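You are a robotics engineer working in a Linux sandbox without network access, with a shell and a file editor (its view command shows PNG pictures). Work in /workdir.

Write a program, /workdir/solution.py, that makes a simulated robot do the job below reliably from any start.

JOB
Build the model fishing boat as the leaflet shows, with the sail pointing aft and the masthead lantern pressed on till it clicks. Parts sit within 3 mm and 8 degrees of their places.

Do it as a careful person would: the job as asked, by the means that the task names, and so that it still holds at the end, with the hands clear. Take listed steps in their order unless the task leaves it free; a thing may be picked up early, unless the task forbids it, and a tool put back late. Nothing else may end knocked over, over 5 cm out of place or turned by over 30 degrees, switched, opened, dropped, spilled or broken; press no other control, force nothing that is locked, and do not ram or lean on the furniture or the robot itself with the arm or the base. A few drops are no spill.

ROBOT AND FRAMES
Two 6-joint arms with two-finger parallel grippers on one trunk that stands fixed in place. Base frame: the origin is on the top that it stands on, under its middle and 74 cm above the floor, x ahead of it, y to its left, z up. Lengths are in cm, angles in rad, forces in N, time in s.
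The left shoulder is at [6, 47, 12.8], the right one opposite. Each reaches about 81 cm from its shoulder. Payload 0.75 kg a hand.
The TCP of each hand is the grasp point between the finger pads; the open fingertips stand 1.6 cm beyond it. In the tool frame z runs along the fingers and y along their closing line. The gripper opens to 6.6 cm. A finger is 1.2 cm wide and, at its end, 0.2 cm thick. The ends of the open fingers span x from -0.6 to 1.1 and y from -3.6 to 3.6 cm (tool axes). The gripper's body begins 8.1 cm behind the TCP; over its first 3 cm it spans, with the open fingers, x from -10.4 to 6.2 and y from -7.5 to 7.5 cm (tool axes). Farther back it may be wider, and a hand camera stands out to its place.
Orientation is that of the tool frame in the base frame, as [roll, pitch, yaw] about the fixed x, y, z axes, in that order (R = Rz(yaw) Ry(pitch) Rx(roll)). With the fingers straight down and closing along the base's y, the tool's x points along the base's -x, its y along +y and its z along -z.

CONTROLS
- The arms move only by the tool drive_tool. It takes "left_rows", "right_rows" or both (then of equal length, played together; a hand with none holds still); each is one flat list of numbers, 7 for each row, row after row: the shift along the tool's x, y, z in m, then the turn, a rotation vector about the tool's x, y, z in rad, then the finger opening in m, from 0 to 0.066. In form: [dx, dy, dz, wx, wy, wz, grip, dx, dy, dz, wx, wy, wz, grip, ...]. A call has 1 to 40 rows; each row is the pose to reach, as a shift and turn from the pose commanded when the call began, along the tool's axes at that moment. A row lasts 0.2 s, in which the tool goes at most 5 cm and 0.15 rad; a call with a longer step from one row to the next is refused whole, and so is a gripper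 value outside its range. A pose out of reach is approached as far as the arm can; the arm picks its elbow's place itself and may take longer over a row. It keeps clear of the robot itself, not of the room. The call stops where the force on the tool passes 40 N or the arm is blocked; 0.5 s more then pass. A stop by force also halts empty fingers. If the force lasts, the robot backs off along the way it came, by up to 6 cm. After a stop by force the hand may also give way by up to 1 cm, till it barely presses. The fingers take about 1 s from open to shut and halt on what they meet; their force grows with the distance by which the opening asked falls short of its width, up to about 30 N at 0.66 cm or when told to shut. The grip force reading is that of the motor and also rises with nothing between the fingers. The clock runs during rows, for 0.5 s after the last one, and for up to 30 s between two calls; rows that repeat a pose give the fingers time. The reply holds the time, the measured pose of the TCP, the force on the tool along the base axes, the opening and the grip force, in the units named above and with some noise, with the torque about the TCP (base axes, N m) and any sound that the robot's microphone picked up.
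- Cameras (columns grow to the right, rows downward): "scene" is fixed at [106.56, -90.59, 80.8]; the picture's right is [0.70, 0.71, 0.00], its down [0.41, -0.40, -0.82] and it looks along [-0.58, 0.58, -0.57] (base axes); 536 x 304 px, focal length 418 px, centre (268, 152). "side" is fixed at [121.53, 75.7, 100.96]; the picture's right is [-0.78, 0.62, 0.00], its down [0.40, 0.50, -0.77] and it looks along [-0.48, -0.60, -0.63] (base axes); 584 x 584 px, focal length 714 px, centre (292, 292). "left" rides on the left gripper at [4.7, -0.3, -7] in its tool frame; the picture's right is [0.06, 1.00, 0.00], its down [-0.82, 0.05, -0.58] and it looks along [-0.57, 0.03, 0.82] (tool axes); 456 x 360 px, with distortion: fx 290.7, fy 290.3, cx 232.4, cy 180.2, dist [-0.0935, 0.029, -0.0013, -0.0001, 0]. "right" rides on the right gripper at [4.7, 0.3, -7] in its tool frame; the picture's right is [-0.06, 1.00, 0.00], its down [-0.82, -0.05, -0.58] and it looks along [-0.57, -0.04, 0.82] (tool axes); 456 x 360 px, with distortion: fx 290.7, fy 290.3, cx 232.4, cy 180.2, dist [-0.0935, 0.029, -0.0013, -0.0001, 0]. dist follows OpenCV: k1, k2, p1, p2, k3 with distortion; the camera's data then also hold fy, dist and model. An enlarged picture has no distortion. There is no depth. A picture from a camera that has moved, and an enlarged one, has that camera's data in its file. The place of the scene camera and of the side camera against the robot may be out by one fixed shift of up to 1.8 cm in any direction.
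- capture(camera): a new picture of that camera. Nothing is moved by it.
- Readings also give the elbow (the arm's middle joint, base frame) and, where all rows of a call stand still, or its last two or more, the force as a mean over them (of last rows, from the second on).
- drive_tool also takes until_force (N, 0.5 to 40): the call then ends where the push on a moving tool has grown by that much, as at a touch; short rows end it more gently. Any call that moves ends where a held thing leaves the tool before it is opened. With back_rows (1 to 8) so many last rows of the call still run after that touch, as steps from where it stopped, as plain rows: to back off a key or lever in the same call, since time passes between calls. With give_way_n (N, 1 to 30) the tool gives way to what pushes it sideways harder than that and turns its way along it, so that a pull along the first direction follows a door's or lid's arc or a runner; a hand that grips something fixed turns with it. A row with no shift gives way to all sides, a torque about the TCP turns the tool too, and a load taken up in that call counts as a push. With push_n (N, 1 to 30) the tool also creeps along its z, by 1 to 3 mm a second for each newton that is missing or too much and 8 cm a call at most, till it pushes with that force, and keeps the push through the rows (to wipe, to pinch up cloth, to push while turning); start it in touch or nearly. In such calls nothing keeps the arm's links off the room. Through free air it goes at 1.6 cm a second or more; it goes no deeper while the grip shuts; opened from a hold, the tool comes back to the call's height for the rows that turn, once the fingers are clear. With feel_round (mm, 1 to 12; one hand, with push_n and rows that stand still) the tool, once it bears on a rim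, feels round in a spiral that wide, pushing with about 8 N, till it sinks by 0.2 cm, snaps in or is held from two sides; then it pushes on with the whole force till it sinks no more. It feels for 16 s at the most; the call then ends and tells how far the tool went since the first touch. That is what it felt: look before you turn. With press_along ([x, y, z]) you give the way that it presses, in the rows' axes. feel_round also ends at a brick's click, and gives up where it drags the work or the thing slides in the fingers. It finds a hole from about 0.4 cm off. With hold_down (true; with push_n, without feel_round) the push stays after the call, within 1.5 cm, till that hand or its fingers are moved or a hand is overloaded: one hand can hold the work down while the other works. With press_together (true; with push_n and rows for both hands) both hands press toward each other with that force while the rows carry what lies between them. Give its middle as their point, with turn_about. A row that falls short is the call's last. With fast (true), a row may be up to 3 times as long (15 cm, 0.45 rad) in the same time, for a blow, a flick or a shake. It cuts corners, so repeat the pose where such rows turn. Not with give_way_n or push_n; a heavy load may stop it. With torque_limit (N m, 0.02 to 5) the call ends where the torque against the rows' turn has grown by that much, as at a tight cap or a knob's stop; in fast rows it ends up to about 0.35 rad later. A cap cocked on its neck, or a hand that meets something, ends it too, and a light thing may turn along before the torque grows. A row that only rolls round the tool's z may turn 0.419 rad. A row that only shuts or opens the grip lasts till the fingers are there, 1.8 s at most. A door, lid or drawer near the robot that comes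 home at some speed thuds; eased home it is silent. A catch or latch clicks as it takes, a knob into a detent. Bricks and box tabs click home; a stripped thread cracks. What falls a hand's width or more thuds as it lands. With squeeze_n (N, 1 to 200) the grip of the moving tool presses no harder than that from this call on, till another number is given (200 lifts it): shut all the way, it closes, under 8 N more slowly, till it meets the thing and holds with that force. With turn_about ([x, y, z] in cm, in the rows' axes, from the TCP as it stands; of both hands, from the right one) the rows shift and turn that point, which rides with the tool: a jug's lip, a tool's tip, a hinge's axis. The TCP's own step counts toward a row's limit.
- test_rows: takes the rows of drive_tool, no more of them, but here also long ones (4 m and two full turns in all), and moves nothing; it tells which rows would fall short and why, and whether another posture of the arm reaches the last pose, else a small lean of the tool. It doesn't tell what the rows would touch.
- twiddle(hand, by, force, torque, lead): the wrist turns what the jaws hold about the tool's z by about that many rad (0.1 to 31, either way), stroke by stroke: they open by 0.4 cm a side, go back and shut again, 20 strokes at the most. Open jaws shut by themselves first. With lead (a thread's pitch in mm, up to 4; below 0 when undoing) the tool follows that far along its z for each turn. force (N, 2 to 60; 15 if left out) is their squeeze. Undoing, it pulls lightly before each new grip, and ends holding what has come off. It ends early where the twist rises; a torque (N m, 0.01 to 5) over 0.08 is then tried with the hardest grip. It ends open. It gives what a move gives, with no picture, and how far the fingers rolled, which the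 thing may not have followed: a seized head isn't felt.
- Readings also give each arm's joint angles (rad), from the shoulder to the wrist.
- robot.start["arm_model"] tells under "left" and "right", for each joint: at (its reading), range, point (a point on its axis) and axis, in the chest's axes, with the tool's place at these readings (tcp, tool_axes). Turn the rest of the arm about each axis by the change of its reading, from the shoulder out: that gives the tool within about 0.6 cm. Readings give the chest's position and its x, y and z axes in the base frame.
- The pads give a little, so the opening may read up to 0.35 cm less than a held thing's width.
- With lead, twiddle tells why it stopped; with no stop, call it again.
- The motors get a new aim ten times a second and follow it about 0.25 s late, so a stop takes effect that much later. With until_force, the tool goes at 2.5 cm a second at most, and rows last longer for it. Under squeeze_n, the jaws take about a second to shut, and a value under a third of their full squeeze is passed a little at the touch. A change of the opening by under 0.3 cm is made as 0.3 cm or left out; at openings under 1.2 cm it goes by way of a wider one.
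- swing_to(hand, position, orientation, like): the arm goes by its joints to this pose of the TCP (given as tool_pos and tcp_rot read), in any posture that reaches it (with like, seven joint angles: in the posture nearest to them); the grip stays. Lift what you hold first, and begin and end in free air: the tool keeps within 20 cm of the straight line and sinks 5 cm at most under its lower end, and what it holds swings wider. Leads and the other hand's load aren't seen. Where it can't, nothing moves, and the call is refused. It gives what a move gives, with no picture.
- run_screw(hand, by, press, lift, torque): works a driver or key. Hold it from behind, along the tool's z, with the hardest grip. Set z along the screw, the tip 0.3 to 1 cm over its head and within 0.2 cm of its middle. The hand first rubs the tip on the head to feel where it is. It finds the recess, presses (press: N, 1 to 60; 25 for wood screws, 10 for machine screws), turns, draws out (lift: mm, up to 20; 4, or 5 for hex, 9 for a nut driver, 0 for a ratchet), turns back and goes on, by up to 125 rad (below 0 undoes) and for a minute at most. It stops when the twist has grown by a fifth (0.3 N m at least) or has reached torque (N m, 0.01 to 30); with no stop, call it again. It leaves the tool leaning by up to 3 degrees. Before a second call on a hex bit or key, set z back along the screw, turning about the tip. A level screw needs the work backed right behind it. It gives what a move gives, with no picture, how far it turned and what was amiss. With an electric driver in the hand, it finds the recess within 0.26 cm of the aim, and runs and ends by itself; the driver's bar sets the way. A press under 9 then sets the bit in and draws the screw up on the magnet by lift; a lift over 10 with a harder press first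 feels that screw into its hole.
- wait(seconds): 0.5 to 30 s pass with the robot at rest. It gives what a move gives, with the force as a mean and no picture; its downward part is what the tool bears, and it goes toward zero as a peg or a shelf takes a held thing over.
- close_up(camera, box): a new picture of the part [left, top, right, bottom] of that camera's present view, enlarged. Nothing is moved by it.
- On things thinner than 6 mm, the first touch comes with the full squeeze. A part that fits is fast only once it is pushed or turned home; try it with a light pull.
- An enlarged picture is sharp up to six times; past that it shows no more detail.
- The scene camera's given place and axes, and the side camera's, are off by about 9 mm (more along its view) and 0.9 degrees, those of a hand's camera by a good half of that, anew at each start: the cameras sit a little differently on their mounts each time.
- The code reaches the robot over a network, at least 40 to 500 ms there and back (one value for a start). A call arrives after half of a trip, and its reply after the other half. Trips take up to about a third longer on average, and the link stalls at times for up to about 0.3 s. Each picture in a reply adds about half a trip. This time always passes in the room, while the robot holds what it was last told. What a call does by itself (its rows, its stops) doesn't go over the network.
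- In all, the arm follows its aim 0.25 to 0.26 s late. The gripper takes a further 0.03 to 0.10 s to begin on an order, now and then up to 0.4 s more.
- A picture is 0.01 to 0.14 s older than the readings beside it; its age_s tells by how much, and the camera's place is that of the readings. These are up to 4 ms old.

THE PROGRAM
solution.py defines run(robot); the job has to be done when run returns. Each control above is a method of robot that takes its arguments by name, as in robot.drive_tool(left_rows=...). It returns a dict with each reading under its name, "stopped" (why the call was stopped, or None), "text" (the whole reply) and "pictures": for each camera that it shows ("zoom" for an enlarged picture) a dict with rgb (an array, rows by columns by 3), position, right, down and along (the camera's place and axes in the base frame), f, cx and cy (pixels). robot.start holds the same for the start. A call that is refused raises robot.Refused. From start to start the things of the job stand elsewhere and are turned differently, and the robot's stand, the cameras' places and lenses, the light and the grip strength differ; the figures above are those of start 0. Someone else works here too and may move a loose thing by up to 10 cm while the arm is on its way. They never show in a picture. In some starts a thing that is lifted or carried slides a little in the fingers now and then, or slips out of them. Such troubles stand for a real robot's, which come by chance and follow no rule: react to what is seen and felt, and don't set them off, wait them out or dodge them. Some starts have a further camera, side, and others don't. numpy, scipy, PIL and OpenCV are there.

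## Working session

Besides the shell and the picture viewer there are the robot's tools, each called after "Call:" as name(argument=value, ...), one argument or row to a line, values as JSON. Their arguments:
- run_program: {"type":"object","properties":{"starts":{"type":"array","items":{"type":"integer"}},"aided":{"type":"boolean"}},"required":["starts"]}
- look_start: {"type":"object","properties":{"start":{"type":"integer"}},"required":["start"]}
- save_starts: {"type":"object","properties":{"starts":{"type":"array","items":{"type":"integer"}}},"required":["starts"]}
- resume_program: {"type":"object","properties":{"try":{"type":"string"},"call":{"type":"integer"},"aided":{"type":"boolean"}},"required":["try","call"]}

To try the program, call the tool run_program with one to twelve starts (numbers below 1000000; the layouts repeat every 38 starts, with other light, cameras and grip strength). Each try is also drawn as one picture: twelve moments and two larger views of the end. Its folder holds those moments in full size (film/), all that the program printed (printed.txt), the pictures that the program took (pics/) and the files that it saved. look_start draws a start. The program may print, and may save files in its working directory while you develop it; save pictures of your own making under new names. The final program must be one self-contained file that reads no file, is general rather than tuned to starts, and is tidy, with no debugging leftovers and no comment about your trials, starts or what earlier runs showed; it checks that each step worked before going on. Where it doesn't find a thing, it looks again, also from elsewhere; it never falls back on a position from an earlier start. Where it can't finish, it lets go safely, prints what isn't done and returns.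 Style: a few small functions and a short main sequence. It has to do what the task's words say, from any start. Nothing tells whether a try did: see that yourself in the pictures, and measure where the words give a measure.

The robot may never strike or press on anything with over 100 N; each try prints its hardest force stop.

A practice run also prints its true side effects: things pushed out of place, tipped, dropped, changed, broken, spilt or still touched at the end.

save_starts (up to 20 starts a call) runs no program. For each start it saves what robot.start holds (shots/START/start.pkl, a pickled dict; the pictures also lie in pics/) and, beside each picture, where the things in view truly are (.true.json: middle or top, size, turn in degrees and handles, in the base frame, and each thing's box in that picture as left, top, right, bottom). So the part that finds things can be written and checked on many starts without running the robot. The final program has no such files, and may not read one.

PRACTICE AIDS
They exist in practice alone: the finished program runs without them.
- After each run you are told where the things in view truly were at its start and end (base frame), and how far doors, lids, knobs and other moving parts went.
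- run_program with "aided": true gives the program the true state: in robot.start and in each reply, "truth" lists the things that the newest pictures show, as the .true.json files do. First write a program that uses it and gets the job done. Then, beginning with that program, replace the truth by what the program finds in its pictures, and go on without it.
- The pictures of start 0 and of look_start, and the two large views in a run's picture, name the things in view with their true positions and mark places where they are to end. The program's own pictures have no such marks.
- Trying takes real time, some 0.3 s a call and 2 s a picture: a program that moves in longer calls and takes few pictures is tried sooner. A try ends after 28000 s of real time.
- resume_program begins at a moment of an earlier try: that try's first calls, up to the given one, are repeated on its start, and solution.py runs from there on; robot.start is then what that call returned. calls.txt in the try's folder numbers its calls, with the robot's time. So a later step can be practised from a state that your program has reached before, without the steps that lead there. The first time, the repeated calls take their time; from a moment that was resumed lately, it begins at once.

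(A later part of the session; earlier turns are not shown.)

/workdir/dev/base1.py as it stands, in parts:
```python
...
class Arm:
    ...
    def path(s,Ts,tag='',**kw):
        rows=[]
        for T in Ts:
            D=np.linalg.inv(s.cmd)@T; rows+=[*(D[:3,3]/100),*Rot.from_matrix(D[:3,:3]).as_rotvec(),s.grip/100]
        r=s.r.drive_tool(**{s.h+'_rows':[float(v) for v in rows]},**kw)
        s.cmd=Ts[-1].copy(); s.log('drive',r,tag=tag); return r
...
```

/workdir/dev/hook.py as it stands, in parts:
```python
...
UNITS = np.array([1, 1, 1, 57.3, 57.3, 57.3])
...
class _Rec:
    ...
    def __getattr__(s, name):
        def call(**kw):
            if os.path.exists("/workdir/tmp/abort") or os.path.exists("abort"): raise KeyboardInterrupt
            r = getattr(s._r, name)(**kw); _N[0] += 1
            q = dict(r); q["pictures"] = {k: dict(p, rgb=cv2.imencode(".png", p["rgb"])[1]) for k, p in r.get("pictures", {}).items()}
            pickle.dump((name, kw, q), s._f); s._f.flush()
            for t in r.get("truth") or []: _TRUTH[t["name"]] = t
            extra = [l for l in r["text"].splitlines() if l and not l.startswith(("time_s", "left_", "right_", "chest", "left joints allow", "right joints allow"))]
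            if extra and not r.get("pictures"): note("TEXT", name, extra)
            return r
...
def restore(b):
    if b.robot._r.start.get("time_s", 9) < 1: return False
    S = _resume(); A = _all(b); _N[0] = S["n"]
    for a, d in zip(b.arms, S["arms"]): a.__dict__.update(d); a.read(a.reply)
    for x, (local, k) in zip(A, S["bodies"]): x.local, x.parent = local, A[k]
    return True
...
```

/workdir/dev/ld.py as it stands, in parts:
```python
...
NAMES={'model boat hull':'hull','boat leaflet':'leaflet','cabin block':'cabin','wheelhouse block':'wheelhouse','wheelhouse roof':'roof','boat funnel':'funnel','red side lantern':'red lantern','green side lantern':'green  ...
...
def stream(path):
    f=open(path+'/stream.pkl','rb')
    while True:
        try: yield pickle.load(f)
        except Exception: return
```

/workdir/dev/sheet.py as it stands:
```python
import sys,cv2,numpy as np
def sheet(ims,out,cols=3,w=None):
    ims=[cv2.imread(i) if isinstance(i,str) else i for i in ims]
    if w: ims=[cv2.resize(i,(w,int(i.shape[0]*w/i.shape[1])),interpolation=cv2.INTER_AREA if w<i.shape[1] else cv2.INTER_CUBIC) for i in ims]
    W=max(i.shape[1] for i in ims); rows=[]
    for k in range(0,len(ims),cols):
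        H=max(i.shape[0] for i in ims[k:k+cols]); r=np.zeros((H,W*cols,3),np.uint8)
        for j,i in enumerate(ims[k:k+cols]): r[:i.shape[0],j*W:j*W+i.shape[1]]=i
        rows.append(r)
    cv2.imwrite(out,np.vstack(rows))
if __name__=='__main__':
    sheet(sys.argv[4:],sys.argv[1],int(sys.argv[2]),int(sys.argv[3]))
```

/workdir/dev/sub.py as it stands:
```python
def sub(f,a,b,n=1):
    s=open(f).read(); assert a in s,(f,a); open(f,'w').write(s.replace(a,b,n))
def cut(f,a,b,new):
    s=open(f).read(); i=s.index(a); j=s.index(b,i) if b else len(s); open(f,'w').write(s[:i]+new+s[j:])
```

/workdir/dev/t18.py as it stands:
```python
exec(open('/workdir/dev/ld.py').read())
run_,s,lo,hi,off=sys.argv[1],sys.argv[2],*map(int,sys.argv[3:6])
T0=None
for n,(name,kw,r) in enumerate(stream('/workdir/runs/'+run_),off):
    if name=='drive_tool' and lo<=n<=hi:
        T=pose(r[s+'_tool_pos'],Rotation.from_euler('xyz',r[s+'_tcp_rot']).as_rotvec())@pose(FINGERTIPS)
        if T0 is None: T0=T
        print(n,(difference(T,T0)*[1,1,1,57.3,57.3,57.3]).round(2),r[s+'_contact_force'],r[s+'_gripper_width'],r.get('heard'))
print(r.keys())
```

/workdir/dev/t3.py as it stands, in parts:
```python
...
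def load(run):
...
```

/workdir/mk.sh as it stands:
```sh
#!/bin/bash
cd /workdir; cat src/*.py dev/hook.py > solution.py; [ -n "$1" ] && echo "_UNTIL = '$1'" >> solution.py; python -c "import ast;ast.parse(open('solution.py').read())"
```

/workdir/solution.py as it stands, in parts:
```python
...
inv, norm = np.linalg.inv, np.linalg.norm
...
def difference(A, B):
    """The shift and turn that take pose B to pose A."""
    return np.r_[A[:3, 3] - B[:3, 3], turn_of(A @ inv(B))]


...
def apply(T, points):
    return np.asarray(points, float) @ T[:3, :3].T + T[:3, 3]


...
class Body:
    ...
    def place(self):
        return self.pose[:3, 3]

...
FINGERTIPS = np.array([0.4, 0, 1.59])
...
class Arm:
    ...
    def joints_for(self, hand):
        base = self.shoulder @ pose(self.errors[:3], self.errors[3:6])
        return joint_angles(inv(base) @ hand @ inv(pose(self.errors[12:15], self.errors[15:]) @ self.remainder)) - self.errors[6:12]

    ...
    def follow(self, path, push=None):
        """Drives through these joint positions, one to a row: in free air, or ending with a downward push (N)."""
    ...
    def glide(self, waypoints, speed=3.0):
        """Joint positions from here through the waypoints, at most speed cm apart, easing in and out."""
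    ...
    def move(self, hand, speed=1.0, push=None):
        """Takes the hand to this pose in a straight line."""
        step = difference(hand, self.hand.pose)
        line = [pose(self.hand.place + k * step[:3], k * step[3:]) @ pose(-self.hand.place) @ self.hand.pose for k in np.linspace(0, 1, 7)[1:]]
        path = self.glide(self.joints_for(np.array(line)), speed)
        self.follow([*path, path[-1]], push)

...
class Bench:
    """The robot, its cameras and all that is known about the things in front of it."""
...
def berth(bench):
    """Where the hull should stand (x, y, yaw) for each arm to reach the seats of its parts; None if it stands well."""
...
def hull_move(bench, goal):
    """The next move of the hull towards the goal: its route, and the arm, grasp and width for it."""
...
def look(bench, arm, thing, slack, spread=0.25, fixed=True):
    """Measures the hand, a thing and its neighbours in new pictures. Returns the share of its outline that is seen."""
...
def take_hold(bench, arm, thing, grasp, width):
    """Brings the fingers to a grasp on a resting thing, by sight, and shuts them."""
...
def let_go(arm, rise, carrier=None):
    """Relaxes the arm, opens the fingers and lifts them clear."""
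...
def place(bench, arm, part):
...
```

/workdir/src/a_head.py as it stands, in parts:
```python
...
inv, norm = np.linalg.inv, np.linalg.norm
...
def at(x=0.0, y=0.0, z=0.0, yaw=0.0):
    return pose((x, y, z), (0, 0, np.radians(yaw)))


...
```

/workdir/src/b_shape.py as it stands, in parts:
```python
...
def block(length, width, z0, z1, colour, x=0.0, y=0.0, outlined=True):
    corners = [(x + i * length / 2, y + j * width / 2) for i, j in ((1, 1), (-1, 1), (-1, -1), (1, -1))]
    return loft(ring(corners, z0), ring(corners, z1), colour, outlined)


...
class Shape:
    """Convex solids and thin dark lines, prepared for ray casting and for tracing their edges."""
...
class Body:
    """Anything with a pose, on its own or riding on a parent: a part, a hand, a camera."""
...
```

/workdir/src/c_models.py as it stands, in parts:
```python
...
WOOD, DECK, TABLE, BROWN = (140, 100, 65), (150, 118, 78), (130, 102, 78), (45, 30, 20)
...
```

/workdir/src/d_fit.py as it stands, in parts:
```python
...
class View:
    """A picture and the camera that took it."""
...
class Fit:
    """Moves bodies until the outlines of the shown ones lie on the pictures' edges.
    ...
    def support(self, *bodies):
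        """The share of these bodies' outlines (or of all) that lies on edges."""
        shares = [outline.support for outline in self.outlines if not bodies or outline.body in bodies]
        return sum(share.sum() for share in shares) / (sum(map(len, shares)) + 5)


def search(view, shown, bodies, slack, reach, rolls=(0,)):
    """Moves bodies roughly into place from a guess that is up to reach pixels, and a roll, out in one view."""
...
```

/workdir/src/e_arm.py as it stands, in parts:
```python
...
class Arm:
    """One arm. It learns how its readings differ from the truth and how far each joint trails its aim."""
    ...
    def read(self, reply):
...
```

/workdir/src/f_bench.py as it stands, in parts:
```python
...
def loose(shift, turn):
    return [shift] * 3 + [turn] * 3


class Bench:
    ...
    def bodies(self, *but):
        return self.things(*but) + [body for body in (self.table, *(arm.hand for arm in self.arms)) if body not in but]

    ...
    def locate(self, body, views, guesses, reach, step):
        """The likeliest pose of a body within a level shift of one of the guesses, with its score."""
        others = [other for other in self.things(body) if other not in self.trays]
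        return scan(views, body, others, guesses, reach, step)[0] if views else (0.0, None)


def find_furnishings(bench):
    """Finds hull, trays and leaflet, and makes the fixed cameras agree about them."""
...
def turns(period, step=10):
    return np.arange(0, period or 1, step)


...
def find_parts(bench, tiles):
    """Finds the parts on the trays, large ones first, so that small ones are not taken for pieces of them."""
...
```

```bash
cd /workdir && cat > dev/fits.py <<'E'
import cv2,glob,numpy as np,sys
run=sys.argv[1]
ims=[cv2.imread(sorted(glob.glob(f'/workdir/runs/{run}/fit_{int(n):04d}*'))[-1]) for n in sys.argv[2:]]
rows=[[]]
for i in ims:
    if rows[-1] and sum(j.shape[1] for j in rows[-1])+i.shape[1]>2500: rows.append([])
    rows[-1].append(i)
rows=[np.hstack(r) for r in rows]; w=max(r.shape[1] for r in rows)
im=np.vstack([np.pad(r,((0,0),(0,w-r.shape[1]),(0,0))) for r in rows]); k=min(1,1500/w)
cv2.imwrite('/workdir/tmp/a.png',cv2.resize(im,None,fx=k,fy=k,interpolation=cv2.INTER_AREA))
E
python dev/fits.py 016_start7 152 154; python dev/t18.py 016_start7 right 149 154 0;  grep -h " grip" runs/016_start{0,13,22}/notes.txt | cut -d']' -f2 | tr '\n' ' '
```

```text
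149 [ 0.  0.  0. -0.  0.  0.] [1.5, -0.2, 5.4] 6.59 None
153 [ 0.7   0.03 -1.02 -0.09 -2.07 -0.05] [-3.0, 0.3, 30.3] 6.59 None
dict_keys(['stopped', 'text', 'taken', 'truth', 'pictures'])
  grip 4.46 4.45 29.8   grip 3.46 3.45 29.7   grip 4.89 5.0 30.0   grip 3.89 4.0 30.6   grip 5.32 5.4 29.6   grip 1.29 1.4 29.9   grip 1.27 1.4 29.6   grip 2.84 3.0 29.9   grip 2.23 2.4 30.2   grip 1.07 1.2 30.4   grip 4.49 4.6 30.1   grip 2.29 2.4 29.5   grip 1.04 1.2 30.1   grip 2.46 2.6 29.7   grip 1.46 1.6 29.7   grip 3.46 3.45 25.7   grip 4.9 5.0 26.5   grip 3.88 4.0 25.8   grip 5.32 5.4 25.9   grip 1.29 1.4 26.1   grip 1.25 1.4 25.6   grip 2.81 3.0 25.5   grip 2.24 2.4 25.5   grip 1.06 1.2 25.7   grip 4.48 4.6 25.8   grip 2.24 2.4 25.8   grip 1.06 1.2 26.1   grip 2.47 2.6 25.6   grip 1.44 1.6 25.8   grip 3.46 3.45 33.2   grip 4.9 5.0 33.4   grip 3.89 4.0 33.2   grip 5.3 5.4 32.7   grip 1.25 1.4 32.6   grip 1.25 1.4 33.4   grip 2.86 3.0 32.6   grip 2.23 2.4 32.3   grip 1.08 1.2 32.6   grip 4.49 4.6 34.0   grip 2.26 2.4 32.8   grip 1.03 1.2 33.1   grip 2.45 2.6 33.2   grip 1.49 1.6 32.6 
```

View /workdir/tmp/a.png

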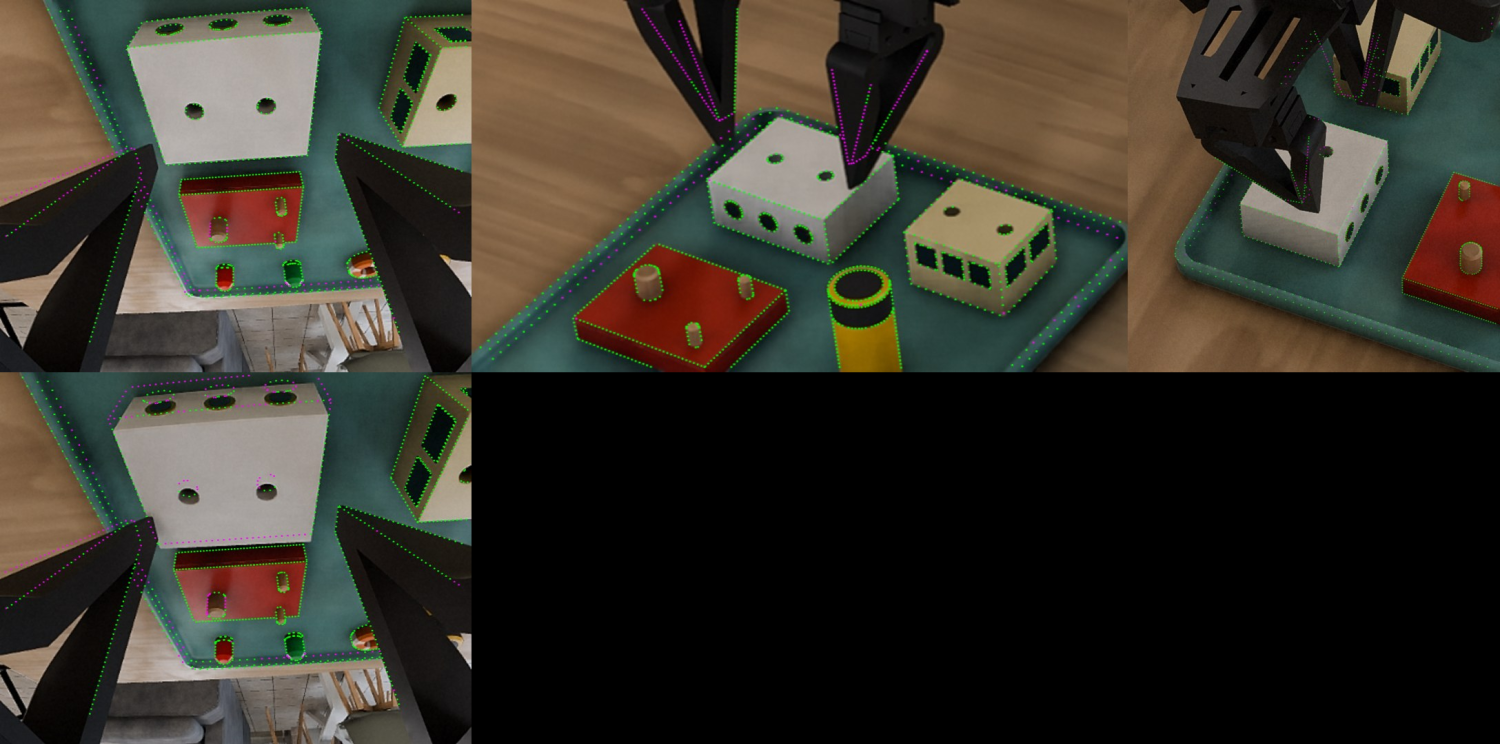

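```bash
cd /workdir && cat > dev/moved.py <<'E'
exec(open('/workdir/dev/ld.py').read())
for run_ in sys.argv[2:]:
  last=None
  for n,(name,kw,r) in enumerate(stream('/workdir/runs/'+run_)):
    if 'left_tool_pos' in r: tools=r['time_s'],r['left_tool_pos'],r['right_tool_pos']
    for t in r.get('truth') or []:
        if NAMES.get(t['name'])==sys.argv[1]:
            v={k:t[k] for k in t if k not in('name','box','size','size_cm','handles')}
            p=str(list(v.values())[:2])
            if p!=last: print(run_,n,tools,v); print('   before',prev if last else '')
            last=p; prev=n,tools
E
python dev/moved.py hull 016_start2 016_start5 | cut -c1-260
cat > dev/t20.py <<'E'
exec(open('/workdir/dev/ld.py').read())
import types
def note(*a): pass
backdrop=Shape(block(400,400,30,31,TABLE,outlined=False))
def old(arm,view):
    mount=[arm.camera.local]
    search(view,[arm.hand],[arm.hand],{arm.camera:loose(.5,.002)},50)
    return Fit([view],[arm.hand],[arm.hand],{arm.camera:loose(.5,.006)},.5,mount).support(),arm.camera.local
def new(arm,view,depths):
    given,fits=arm.camera.local,[]
    B=[arm.hand,Body('b',backdrop,at(),arm.camera)]
    for d in depths:
        arm.camera.local=given@at(z=d)
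        search(view,[arm.hand],B,{arm.camera:loose(.5,.002)},60)
        fits.append((Fit([view],[arm.hand],B,{arm.camera:loose(.5,.006)},.4,[given]).support(),arm.camera.local))
    return max(fits,key=lambda f:f[0])
R=[]
for d in sorted(glob.glob('/workdir/runs/01[1-9]*'))+sorted(glob.glob('/workdir/shots/*')):
    if 'runs' in d:
        S=list(itertools.islice(stream(d),30)); st=S[0][2]
        if 'arm_model' not in st or st['time_s']>1: continue
    else: st=pickle.load(open(d+'/start.pkl','rb')); S=[]
    for s in('right','left'):
        pic=([r['pictures'][s] for n,k,r in S if n=='capture' and k['camera']==s]+[st['pictures'][s]])[0]
        arm=Arm(types.SimpleNamespace(start=st),s); view=View(pic,arm.camera); g=arm.camera.local; res=[]
        for f in (lambda:old(arm,view),lambda:new(arm,view,[0]),lambda:new(arm,view,[-.8,0,.8])):
            arm.camera.local=g; res.append(f())
        R.append([r[0] for r in res]+list((res[2][1]-g)[:3,3]))
        dd=[norm((r[1]-res[2][1])[:3,3]) for r in res]
        if max(dd)>.05 or res[2][0]<.74: print(d[-12:],s,np.round(R[-1],2),np.round(dd,2))
R=np.array(R); print(len(R),R.min(0),R.mean(0),R.std(0))
E
python dev/t20.py
```

```text
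016_start2 0 (0.0, [33.07, 12.19, 27.26], [31.69, -15.4, 24.0]) {'centre': [49.4, -7.8, 6.2], 'yaw': -7.0, 'tilt': 0, 'foot_top_z': [0.0, 12.3]}
   before 
016_start2 29 (133.8, [31.14, 52.8, 26.35], [51.93, -9.26, 11.06]) {'centre': [49.6, -0.6, 6.2], 'yaw': -12.0, 'tilt': 0, 'foot_top_z': [0.0, 12.3]}
   before (28, (123.5, [31.15, 52.79, 26.35], [31.61, -52.28, 26.44]))
016_start5 0 (0.0, [31.46, 16.08, 28.26], [34.4, -7.97, 23.9]) {'centre': [49.0, 5.0, 6.2], 'yaw': 90.0, 'tilt': 0, 'foot_top_z': [0.0, 12.3]}
   before 
016_start5 29 (117.8, [48.89, 9.06, 11.45], [31.93, -52.75, 26.31]) {'centre': [56.8, -0.1, 6.2], 'yaw': 89.0, 'tilt': 0, 'foot_top_z': [0.0, 12.3]}
   before (28, (108.3, [31.75, 51.76, 26.66], [31.93, -52.75, 26.31]))Traceback (most recent call last):
  File "/workdir/dev/t20.py", line 27, in <module>
    arm.camera.local=g; res.append(f())
                                   ~^^
  File "/workdir/dev/t20.py", line 26, in <lambda>
    for f in (lambda:old(arm,view),lambda:new(arm,view,[0]),lambda:new(arm,view,[-.8,0,.8])):
                     ~~~^^^^^^^^^^
  File "/workdir/dev/t20.py", line 7, in old
    search(view,[arm.hand],[arm.hand],{arm.camera:loose(.5,.002)},50)
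    ~~~~~~^^^^^^^^^^^^^^^^^^^^^^^^^^^^^^^^^^^^^^^^^^^^^^^^^^^^^^^^^^^
  File "/workdir/src/d_fit.py", line 222, in search
    small, edges = view.coarse(shrink)
                   ~~~~~~~~~~~^^^^^^^^
  File "/workdir/src/d_fit.py", line 55, in coarse
    small = cv2.resize(self.rgb, None, fx=1 / shrink, fy=1 / shrink, interpolation=cv2.INTER_AREA)
cv2.error: OpenCV(4.12.0) /io/opencv/modules/imgproc/src/resize.cpp:4214: error: (-215:Assertion failed) !dsize.empty() in function 'resize'
```

```bash
cd /workdir && cat >> dev/ld.py <<'E'
def decoded(p): return p if p['rgb'].ndim==3 else dict(p,rgb=cv2.imdecode(p['rgb'],1))
E
sed -i 's/view=View(pic,/view=View(decoded(pic),/' dev/t20.py; python dev/t20.py
```

```text
s/016_start7 right [ 0.65  0.65  0.81  0.94 -0.06 -1.37] [1.08 1.18 0.  ]
dir/shots/24 right [ 0.8   0.72  0.72 -0.29  0.05 -0.01] [0.01 0.   0.  ]
dir/shots/27 left [ 0.6   0.54  0.54 -0.67  1.12 -0.3 ] [0.08 0.   0.  ]
dir/shots/29 right [ 0.81  0.71  0.8   0.02 -0.54 -1.05] [0.   1.11 0.  ]
dir/shots/37 right [ 0.82  0.58  0.75 -1.15 -0.57  0.99] [0.01 1.06 0.  ]
kdir/shots/7 right [ 0.67  0.65  0.8   0.95 -0.08 -1.39] [1.05 1.19 0.  ]
102 [ 0.596  0.543  0.543 -1.151 -0.891 -1.395] [ 0.817  0.803  0.809  0.036 -0.009 -0.034] [0.033 0.045 0.032 0.418 0.337 0.486]
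```

```bash
cd /workdir && cat > dev/slides.sh <<'E'
#!/bin/bash
cd /workdir/runs; grep "look" $(for r in "$@"; do echo $r/notes.txt; done) /dev/null | awk -F'thing \\[' '{split($2,a," "); if (a[1]^2+a[2]^2+a[3]^2>0.03 || a[4]^2+a[5]^2>9) print}' | sed -E 's/.notes.txt//; s/hand \[[^]]*\]//' | cut -c1-150
E
chmod +x dev/slides.sh; dev/slides.sh 011_start12 012_start12 013_start12 014_start12 014_start2 016_start0 016_start13 016_start22; for r in 014_start12 014_start2 016_start13 016_start22; do grep -v "creep\|look" runs/$r/notes.txt | sed -n '/berth/,/CHECKPOINT cabin/p' | cut -c1-100; done
```

```text
014_start2:[174 541 61]   look wheelhouse 0.78 0.81 0.79  thing [.08 -.02 .28 .50 .67 .05]
016_start0:[72 300 54]   look hull 0.8 0.8 0.78  thing [-.03 .28 .00 .00 -.00 -.69]
016_start0:[314 979 139]   look sail 0.76 0.8 0.75  thing [-.15 .06 .18 -.42 -1.70 -.00]
016_start0:[341 1062 143]   look sail 0.77 0.79 0.75  thing [.38 -.12 -.53 1.58 4.07 .49]
016_start0:[441 1364 184]   look foremast 0.79 0.73 0.77  thing [-.16 .09 .00 .45 .60 .40]
016_start0:[450 1384 187]   look foremast 0.78 0.78 0.75  thing [-.31 .02 .05 .39 -1.70 1.95]
016_start0:[505 1555 213]   look masthead lantern 0.78 0.0 0.74  thing [-.15 -.10 -.00 .01 .01 .01]
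016_start0:[536 1713 222]   look masthead lantern 0.69 0.81 0.74  thing [-.13 .01 -.55 -.32 -.27 .10]
016_start0:[542 1749 226]   look masthead lantern 0.72 0.82 0.75  thing [-.10 -.26 .00 .03 .59 -.09]
016_start13:[385 1333 174]   look foremast 0.76 0.78 0.75  thing [-.17 .12 .00 .65 .90 .22]
016_start13:[393 1357 178]   look foremast 0.78 0.8 0.74  thing [-.34 .00 .04 -.15 -2.16 -.64]
016_start13:[448 1577 202]   look masthead lantern 0.78 0.0 0.76  thing [-.19 -.13 -.00 .00 .01 .10]
016_start22:[51 273 49]   look hull 0.82 0.82 0.79  thing [-.02 .34 .00 -.00 -.00 -.87]
016_start22:[98 405 65]   look wheelhouse 0.78 0.84 0.8  thing [.20 .00 .44 .06 1.54 .16]
016_start22:[304 973 140]   look sail 0.78 0.82 0.78  thing [.04 -.03 .01 1.44 -2.79 -.23]
016_start22:[375 1169 168]   look foremast 0.77 0.72 0.73  thing [-.17 .07 .00 .41 .87 .01]
016_start22:[383 1188 171]   look foremast 0.8 0.83 0.78  thing [-.24 .00 -.01 -1.10 -1.46 -4.51]
[28 147 35] berth [39.50 1.50 70.00] 0.92 inf
[28 147 35] hull left 3.45 42.0 [39.50 1.50] 70.0
[37 167 37]  grip 3.46 3.45 32.9
[39 171 37] [-.39 .11 .01] 3.46
[41 194 37] [.10 .01 .05] 3.46
[42 197 37] [.09 .03 .04] 3.45
[50 215 39] berth [39.50 1.50 70.00] 0.92 0.26
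[50 215 39] CHECKPOINT cabin
[28 155 34] berth [42.50 .00 70.00] 1.77 inf
[28 156 35] hull right 3.45 42.0 [46.84 -4.61] 26.78
[41 184 37]  grip 3.46 3.45 32.8
[43 190 37] [-.11 -.15 -.15] 3.46
[45 207 37] [.19 -.25 -.04] 3.46
[46 212 37] [.20 -.29 -.10] 3.46
[54 232 39] berth [42.50 .00 70.00] 1.77 inf
[54 232 40] hull left 3.45 28.0 [42.50 .00] 70.0
[65 256 42]  grip 3.46 3.45 32.5
[67 262 42] [-.06 .26 .39] 3.46
[69 289 42] [-.18 -.53 .39] 3.48
[70 294 42] [-.27 -.49 .37] 3.46
[78 312 44] berth [42.50 .00 70.00] 1.78 0.93
[78 312 44] CHECKPOINT cabin
[28 213 43] berth [41.00 .00 70.00] 1.59 inf
[28 213 44] hull left 3.45 42.0 [41.00 .00] 70.0
[37 235 46]  grip 3.46 3.45 25.7
[39 239 46] [-.26 -.00 -.07] 3.46
[41 259 47] [.73 .26 .37] 3.46
[52 286 50] berth [41.00 .00 70.00] 1.59 1.15
[52 286 50] CHECKPOINT cabin
[30 206 43] berth [38.00 6.00 70.00] 0.87 inf
[30 206 43] hull left 3.45 28.0 [38.00 6.00] 70.0
[38 226 46]  grip 3.46 3.45 33.2
[40 231 47] [-.15 .26 -.05] 3.46
[42 259 47] [-.29 -.41 .20] 3.46
[52 281 50] berth [38.00 6.00 70.00] 0.87 0.13
[52 281 50] CHECKPOINT cabin
```

```bash
cd /workdir && grep "hull left\|hull right\|stopped in\|\] \[" runs/016_start7/notes.txt | grep -v look | cut -c1-100; python - <<'E'
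exec(open('/workdir/dev/ld.py').read())
prev=None
for n,(name,kw,r) in enumerate(stream('/workdir/runs/016_start7')):
    if name=='drive_tool':
        if r['stopped']: print(n,prev['left_joint angles'],prev['left_contact_force'],r['left_contact_force'],prev['left_tool_pos'],r['left_tool_pos'])
        prev=r
E
```

```text
[29 198 42] hull left 4.45 35.0 [41.00 1.50] 70.0
[39 228 46] [-.02 .19 -.04] 4.45
[40 230 46] TEXT drive_tool ['stops so far: 1, the hardest at 40 N', 'stopped in row 6 (left hand): 
[50 251 50] hull left 3.45 35.0 [41.00 1.50] 70.0
[63 277 52] [-.31 -.08 .34] 3.46
[64 280 52] TEXT drive_tool ['stops so far: 2, the hardest at 40 N', 'stopped in row 7 (left hand): 
[74 304 57] hull left 4.45 35.0 [41.00 1.50] 70.0
[87 331 60] [-.03 .03 .48] 4.45
[88 333 60] TEXT drive_tool ['stops so far: 3, the hardest at 40 N', 'stopped in row 6 (left hand): 
[98 354 63] hull left 3.45 35.0 [41.00 1.50] 70.0
[112 383 67] [-.40 -.01 .20] 3.46
[113 386 67] TEXT drive_tool ['stops so far: 4, the hardest at 40 N', 'stopped in row 7 (left hand):
[123 416 74] hull left 4.45 35.0 [41.00 1.50] 70.0
[137 444 77] [-.05 .14 -.08] 4.45
[138 447 77] TEXT drive_tool ['stops so far: 5, the hardest at 40 N', 'stopped in row 4 (left hand):
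40 [0.719, 0.913, 0.0, 0.714, 0.482, 1.147, -0.951] [-10.5, 10.0, -6.8] [-19.1, 15.6, -5.0] [49.05, -1.95, 8.22] [49.01, -1.83, 8.14]
64 [1.016, 0.991, 0.0, 0.552, -0.524, 1.29, 1.087] [-13.5, 21.7, -11.7] [-12.6, 21.9, -5.5] [48.06, -2.62, 8.61] [48.04, -2.92, 8.29]
88 [0.726, 0.909, 0.0, 0.703, 0.482, 1.159, -0.953] [-2.7, 4.3, -5.3] [-18.9, 15.0, -3.0] [48.67, -2.27, 8.74] [48.78, -2.23, 8.61]
113 [1.03, 0.97, 0.0, 0.607, -0.557, 1.258, 1.124] [1.0, -0.4, -9.9] [-9.7, 16.6, -4.1] [47.69, -2.81, 8.46] [47.32, -3.48, 8.44]
138 [0.737, 0.916, 0.0, 0.71, 0.496, 1.157, -0.962] [5.6, -3.6, -1.8] [-18.1, 15.1, -4.7] [47.96, -2.76, 8.18] [47.99, -2.79, 8.18]
```

```bash
cd /workdir && grep -v "creep" runs/016_start0/notes.txt | sed -n '/PICK sail/,/DONE sail/p' | grep -v enter | sed -E 's/^\[([0-9]+) [0-9]+ [0-9]+\] */\1 /; s/look.*thing/slid/' | awk '/slid/{printf "%s ",$0;next}{print}'; python dev/fits.py 016_start0 305 308
```

```text
297 PICK sail left 1.33 41.0 1.2
301 slid [-.01 .04 .01 .40 .05 -.26] 303 slid [-.04 -.00 .00 .27 .84 -.04] 307 grip 1.07 1.2 30.4
308 slid [-.03 .02 .00 -.01 -.12 .53] 314 slid [-.15 .06 .18 -.42 -1.70 -.00] 314 offset [-.37 -.12 4.38 -2.13 .29 -.40]
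318 slid [-.00 -.00 .01 .13 -.09 .13] 318 offset [-.18 .36 2.98 -.54 -.36 -.25]
319 gap [.23 -.04 -.15 -.46 .77 .12]
321 slid [.03 .02 -.02 -.11 .24 .19] 321 offset [-.23 -.11 1.86 -1.51 -.17 -.19]
324 slid [.02 -.01 -.01 .03 -.31 .04] 324 offset [.02 -.11 1.86 -1.63 .08 .33]
327 slid [.02 .00 -.01 .40 -.05 .45] 327 offset [.06 .08 1.85 -1.57 -.42 -.61]
330 slid [.02 .01 -.00 .38 .11 .44] 330 offset [-.01 .03 1.84 -1.60 -.20 -.96]
333 slid [-.01 -.00 -.02 .29 .08 .29] 333 offset [.05 .25 1.90 -.97 -.23 -1.06]
336 slid [.02 .01 -.01 .16 .06 .32] 336 offset [.02 .08 1.87 -1.17 -.05 -.88]
341 slid [.38 -.12 -.53 1.58 4.07 .49] 341 offset [.10 .59 4.65 3.55 -.95 -1.74]
345 slid [.01 .01 .00 -.10 .06 -.01] 345 offset [.08 -.08 3.13 -.39 .03 .40]
346 gap [.02 .11 -.30 .46 .38 -.02]
348 slid [.01 .04 -.02 -.41 .53 -.05] 348 offset [.09 .13 1.69 -.48 -.30 .10]
351 slid [.03 .05 -.02 -.29 .23 .05] 351 offset [.06 .11 1.68 -.59 -.21 .33]
354 slid [.03 .05 -.02 -.31 .14 .16] 354 offset [.05 .08 1.65 -.83 -.20 .18]
357 slid [-.01 -.03 -.03 .07 .10 -.08] 357 offset [-.18 .09 1.92 -.98 -.16 -.15]
360 slid [.01 .01 -.02 -.03 .15 .01] 360 offset [.06 .20 1.54 -.63 -.73 -.04]
360 down 2
364 slid [.03 .03 -.04 .12 -.30 .31] 364 offset [.01 -.03 .01 -.41 -.04 -.52]
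370 slid [.01 -.00 -.00 .24 -2.23 .16] 370 offset [.06 -.04 .01 -.16 -2.28 -.25]
370 DONE sail [.07 .01 2.29]Traceback (most recent call last):
  File "/workdir/dev/fits.py", line 3, in <module>
    ims=[cv2.imread(sorted(glob.glob(f'/workdir/runs/{run}/fit_{int(n):04d}*'))[-1]) for n in sys.argv[2:]]
                    ~~~~~~~~~~~~~~~~~~~~~~~~~~~~~~~~~~~~~~~~~~~~~~~~~~~~~~~~~~~^^^^
IndexError: list index out of range
```

```bash
cd /workdir && cat > tmp/e.py <<'E'
import sys; sys.path.insert(0,'dev')
from sub import *
sub('dev/hook.py','''"chest", "left joints allow"''','''"chest", "stops so far", "left joints allow"''')
E
python tmp/e.py; ./mk.sh; cat >> solution.py <<'E'
def _run(robot):
    bench = Bench(robot); restore(bench); hull = bench.hull
    route, arm, grasp, width = hull_move(bench, berth(bench))
    grasp = at(z=-0.12) @ grasp
    take_hold(bench, arm, hull, grasp, width)
    def see(tag, want):
        look(bench, arm, hull, loose(0.5, 0.05), 0.6)
        note("X", tag, "hull", difference(hull.pose, want) * UNITS, "tips", apply(inv(hull.local), FINGERTIPS), arm.reply[arm.side + "_contact_force"], arm.opening)
    see("held", route[0])
    for a, b in ((0, 5), (5, 10), (10, 17)):
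        arm.follow(arm.glide(arm.joints_for(route[a:b] @ grasp), 1.0), push=0)
        see("drag", route[b - 1])
    here = route[-1]
    for d in ((4, 0), (4, -5), (4, 0)):
        arm.move(at(*d) @ here @ grasp, 0.8, push=0)
        see(f"side {d}", at(*d) @ here)
    q = arm.joints; here = hull.pose
    for push in (-2, -4, -6, -8, -10, -12, -14):
        arm.follow([q] * 8, push)
        see(f"lift {push}", here)
        if hull.place[2] > 0.5: break
    let_go(arm, 4)
E
cp runs/016_start13/state_28.pkl tmp/resume.pkl
```

```text
(no output)
```

Call:
resume_program(
  try="016_start13",
  call=28,
)

```text
start 13: the program ran to its end; ended at 246 s after 70 calls; force stops 0; side effects: none; picture: runs/017_start13/film.png
truly, at the start (base frame, cm): model boat hull middle [49.0, -5.0, 6.2], turned 90.0 degrees; cabin block middle [45.5, -37.6, 1.7], turned 88.0 degrees; wheelhouse block middle [45.8, -28.6, 1.9], turned 88.0 degrees; wheelhouse roof middle [54.0, -37.9, 1.7], turned 88.0 degrees; boat funnel middle [53.8, -28.9, 3.1], turned 88.0 degrees; red side lantern middle [61.9, -40.2, 1.4], turned 88.0 degrees; green side lantern middle [62.1, -34.7, 1.4], turned 88.0 degrees; model lifebuoy middle [62.3, -28.7, 1.0], turned 88.0 degrees; foremast middle [43.5, 21.0, 6.5], turned 90.0 degrees; mizzen sail middle [43.5, 29.5, 6.0], turned 90.0 degrees; hatch cover middle [52.0, 21.5, 1.4], turned 90.0 degrees; model capstan middle [52.0, 31.0, 1.8], turned 90.0 degrees; lookout barrel middle [60.5, 21.5, 1.2], turned 90.0 degrees; masthead lantern middle [60.5, 31.0, 1.6], turned 90.0 degrees; boat leaflet middle [18.4, -7.8, 13.3], turned 89.0 degrees; teal parts tray middle [52.0, 26.0, 1.2], turned 90.0 degrees
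truly, at the end (base frame, cm): model boat hull middle [42.3, -1.4, 6.2], turned 68.0 degrees; cabin block middle [45.5, -37.6, 1.7], turned 88.0 degrees; wheelhouse block middle [45.8, -28.6, 1.9], turned 88.0 degrees; wheelhouse roof middle [54.0, -37.9, 1.7], turned 88.0 degrees; boat funnel middle [53.8, -28.9, 3.1], turned 88.0 degrees; red side lantern middle [61.9, -40.2, 1.4], turned 88.0 degrees; green side lantern middle [62.1, -34.7, 1.4], turned 88.0 degrees; model lifebuoy middle [62.3, -28.7, 1.0], turned 88.0 degrees; foremast middle [43.5, 21.0, 6.5], turned 90.0 degrees; mizzen sail middle [43.5, 29.5, 6.0], turned 90.0 degrees; hatch cover middle [52.0, 21.5, 1.4], turned 90.0 degrees; model capstan middle [52.0, 31.0, 1.8], turned 90.0 degrees; lookout barrel middle [60.5, 21.5, 1.2], turned 90.0 degrees; masthead lantern middle [60.5, 31.0, 1.6], turned 90.0 degrees; boat leaflet middle [18.4, -7.8, 13.3], turned 89.0 degrees; teal parts tray middle [52.0, 26.0, 1.2], turned 90.0 degrees
```

```bash
cd /workdir && grep " X \|TEXT\|Trouble" runs/017_start13/notes.txt | cut -c1-170
```

```text
[43 112 7] X held hull [.03 -.05 .01 .03 .10 -.03] tips [2.40 .02 6.59] [-10.4, 18.3, -0.1] 3.46
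[47 127 9] X drag hull [.50 .19 .01 .05 .08 1.04] tips [2.40 .02 6.60] [13.2, -20.6, -2.0] 3.46
[51 141 10] X drag hull [.74 .37 .01 .03 .03 1.44] tips [2.39 .06 6.59] [10.8, -16.6, -1.0] 3.46
[55 156 12] X drag hull [.98 .40 .01 .00 .01 1.50] tips [2.39 .20 6.58] [8.8, -13.2, -2.9] 3.46
[59 170 14] X side (4, 0) hull [-.90 -.76 .02 .02 .09 -1.45] tips [2.40 .16 6.57] [-10.0, 8.6, 3.4] 3.46
[63 186 16] X side (4, -5) hull [.56 .51 .01 .04 .11 .55] tips [2.40 .14 6.57] [-7.0, 16.7, 1.9] 3.46
[67 202 18] X side (4, 0) hull [-.90 -.99 .02 .01 .04 -1.40] tips [2.39 .15 6.64] [5.2, -16.4, -2.1] 3.46
[71 212 20] X lift -2 hull [-.01 .03 -.00 .01 .00 -.05] tips [2.39 .14 6.64] [2.1, -2.8, -6.0] 3.46
[75 222 22] X lift -4 hull [-.02 .03 -.00 .01 .02 -.07] tips [2.39 .14 6.63] [3.4, -7.9, -8.4] 3.46
[79 233 24] X lift -6 hull [-.02 .02 -.00 .01 .02 -.07] tips [2.40 .14 6.63] [0.7, -0.4, -10.5] 3.46
[83 243 26] X lift -8 hull [-.00 .01 -.00 .02 .02 -.20] tips [2.40 .14 6.64] [0.1, -1.5, -10.7] 3.46
[87 253 28] X lift -10 hull [.10 -.03 .07 .32 -.02 -.76] tips [2.39 .14 6.65] [2.3, -2.7, -12.7] 3.46
[91 263 30] X lift -12 hull [.11 -.05 .08 .38 -.10 -.88] tips [2.40 .14 6.65] [2.8, -3.4, -15.4] 3.46
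[95 273 32] X lift -14 hull [.07 -.15 .18 .78 -.27 -1.12] tips [2.39 .14 6.67] [4.5, -7.8, -15.3] 3.46
```

```bash
cd /workdir && cat > dev/t21.py <<'E'
# replay the first pictures of runs: score/support of right and wrong finds
exec(open('/workdir/dev/ld.py').read())
def note(*a): pass
class Replay:
    Refused=ValueError
    def __init__(s,d): s.S=list(itertools.islice(stream(d),14)); s.start=s.S[0][2]; s.S=[x for x in s.S if x[0] in('capture','close_up')]
    def capture(s,**k): r=s.S.pop(0)[2]; return dict(r,pictures={k:decoded(p) for k,p in r['pictures'].items()})
    close_up=capture
if __name__=='__main__':
  R={}
  for d in sys.argv[1:]:
    b=Bench(Replay('/workdir/runs/'+d)); tiles=find_furnishings(b); find_parts(b,tiles); print(d,len(b.cameras))
    for p in b.parts.values():
        true=p.local; row=[]
        for body,z in ((b.trays[0],.5),(b.trays[1],.5),(b.hull,6.2),(b.hull,0)):
            s,p.local=b.locate(p,tiles[body],[at(*body.place[:2],z,y) for y in turns(p.period)],14,.3 if p.period else .2)
            f=Fit(tiles[body],[p],b.bodies(),{p:[.5,.5,.1,.05,.05,.2]},.3)
            row.append((norm(p.place-true[:3,3])>1,s,f.support()))
        p.local=true; R.setdefault(p.name,[]).extend(row)
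  for k,v in R.items():
    v=np.array(v); g,w=v[v[:,0]==0,1:],v[v[:,0]==1,1:]
    print(f'{k:17s}',len(g),'right min',g.min(0).round(2),'wrong max',w.max(0).round(2),'prod',g.prod(1).min().round(2),w.prod(1).max().round(2))
E
time python dev/t21.py 016_start{0,2,5,7,13,22} 014_start12 009_start11; python - <<'E'
import pickle,glob
print([int(d.split('/')[-2]) for d in sorted(glob.glob('/workdir/shots/*/start.pkl')) if 'side' not in pickle.load(open(d,'rb'))['pictures']])
E
```

```text
Still running in the background as job /tmp/bash_jobs.1000/a71a50816206 (pid 4172).
```

```bash
cat /tmp/bash_jobs.1000/a71a50816206/std*
```

```text
real	10m3.165s
user	9m55.975s
sys	0m0.693s
016_start0 2
016_start2 2
016_start5 2
016_start7 2
016_start13 2
016_start22 2
014_start12 2
009_start11 2
cabin             8 right min [0.65 0.8 ] wrong max [0.48 0.43] prod 0.54 0.12
wheelhouse        8 right min [0.52 0.79] wrong max [0.46 0.56] prod 0.41 0.19
roof              8 right min [0.45 0.81] wrong max [0.14 0.39] prod 0.37 0.05
red lantern       8 right min [0.53 0.78] wrong max [0.17 0.64] prod 0.42 0.08
green lantern     8 right min [0.52 0.73] wrong max [0.36 0.58] prod 0.4 0.15
lifebuoy          9 right min [0.29 0.79] wrong max [0.21 0.75] prod 0.23 0.11
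funnel            9 right min [0.28 0.79] wrong max [0.32 0.49] prod 0.23 0.15
sail              8 right min [0.55 0.78] wrong max [0.53 0.53] prod 0.44 0.28
hatch cover       8 right min [0.53 0.75] wrong max [0.35 0.49] prod 0.4 0.16
capstan           8 right min [0.53 0.7 ] wrong max [0.27 0.55] prod 0.4 0.12
foremast          7 right min [0.5  0.76] wrong max [0.57 0.57] prod 0.39 0.33
barrel            8 right min [0.65 0.73] wrong max [0.33 0.52] prod 0.51 0.15
masthead lantern  8 right min [0.49 0.76] wrong max [0.31 0.64] prod 0.39 0.18
[]
```

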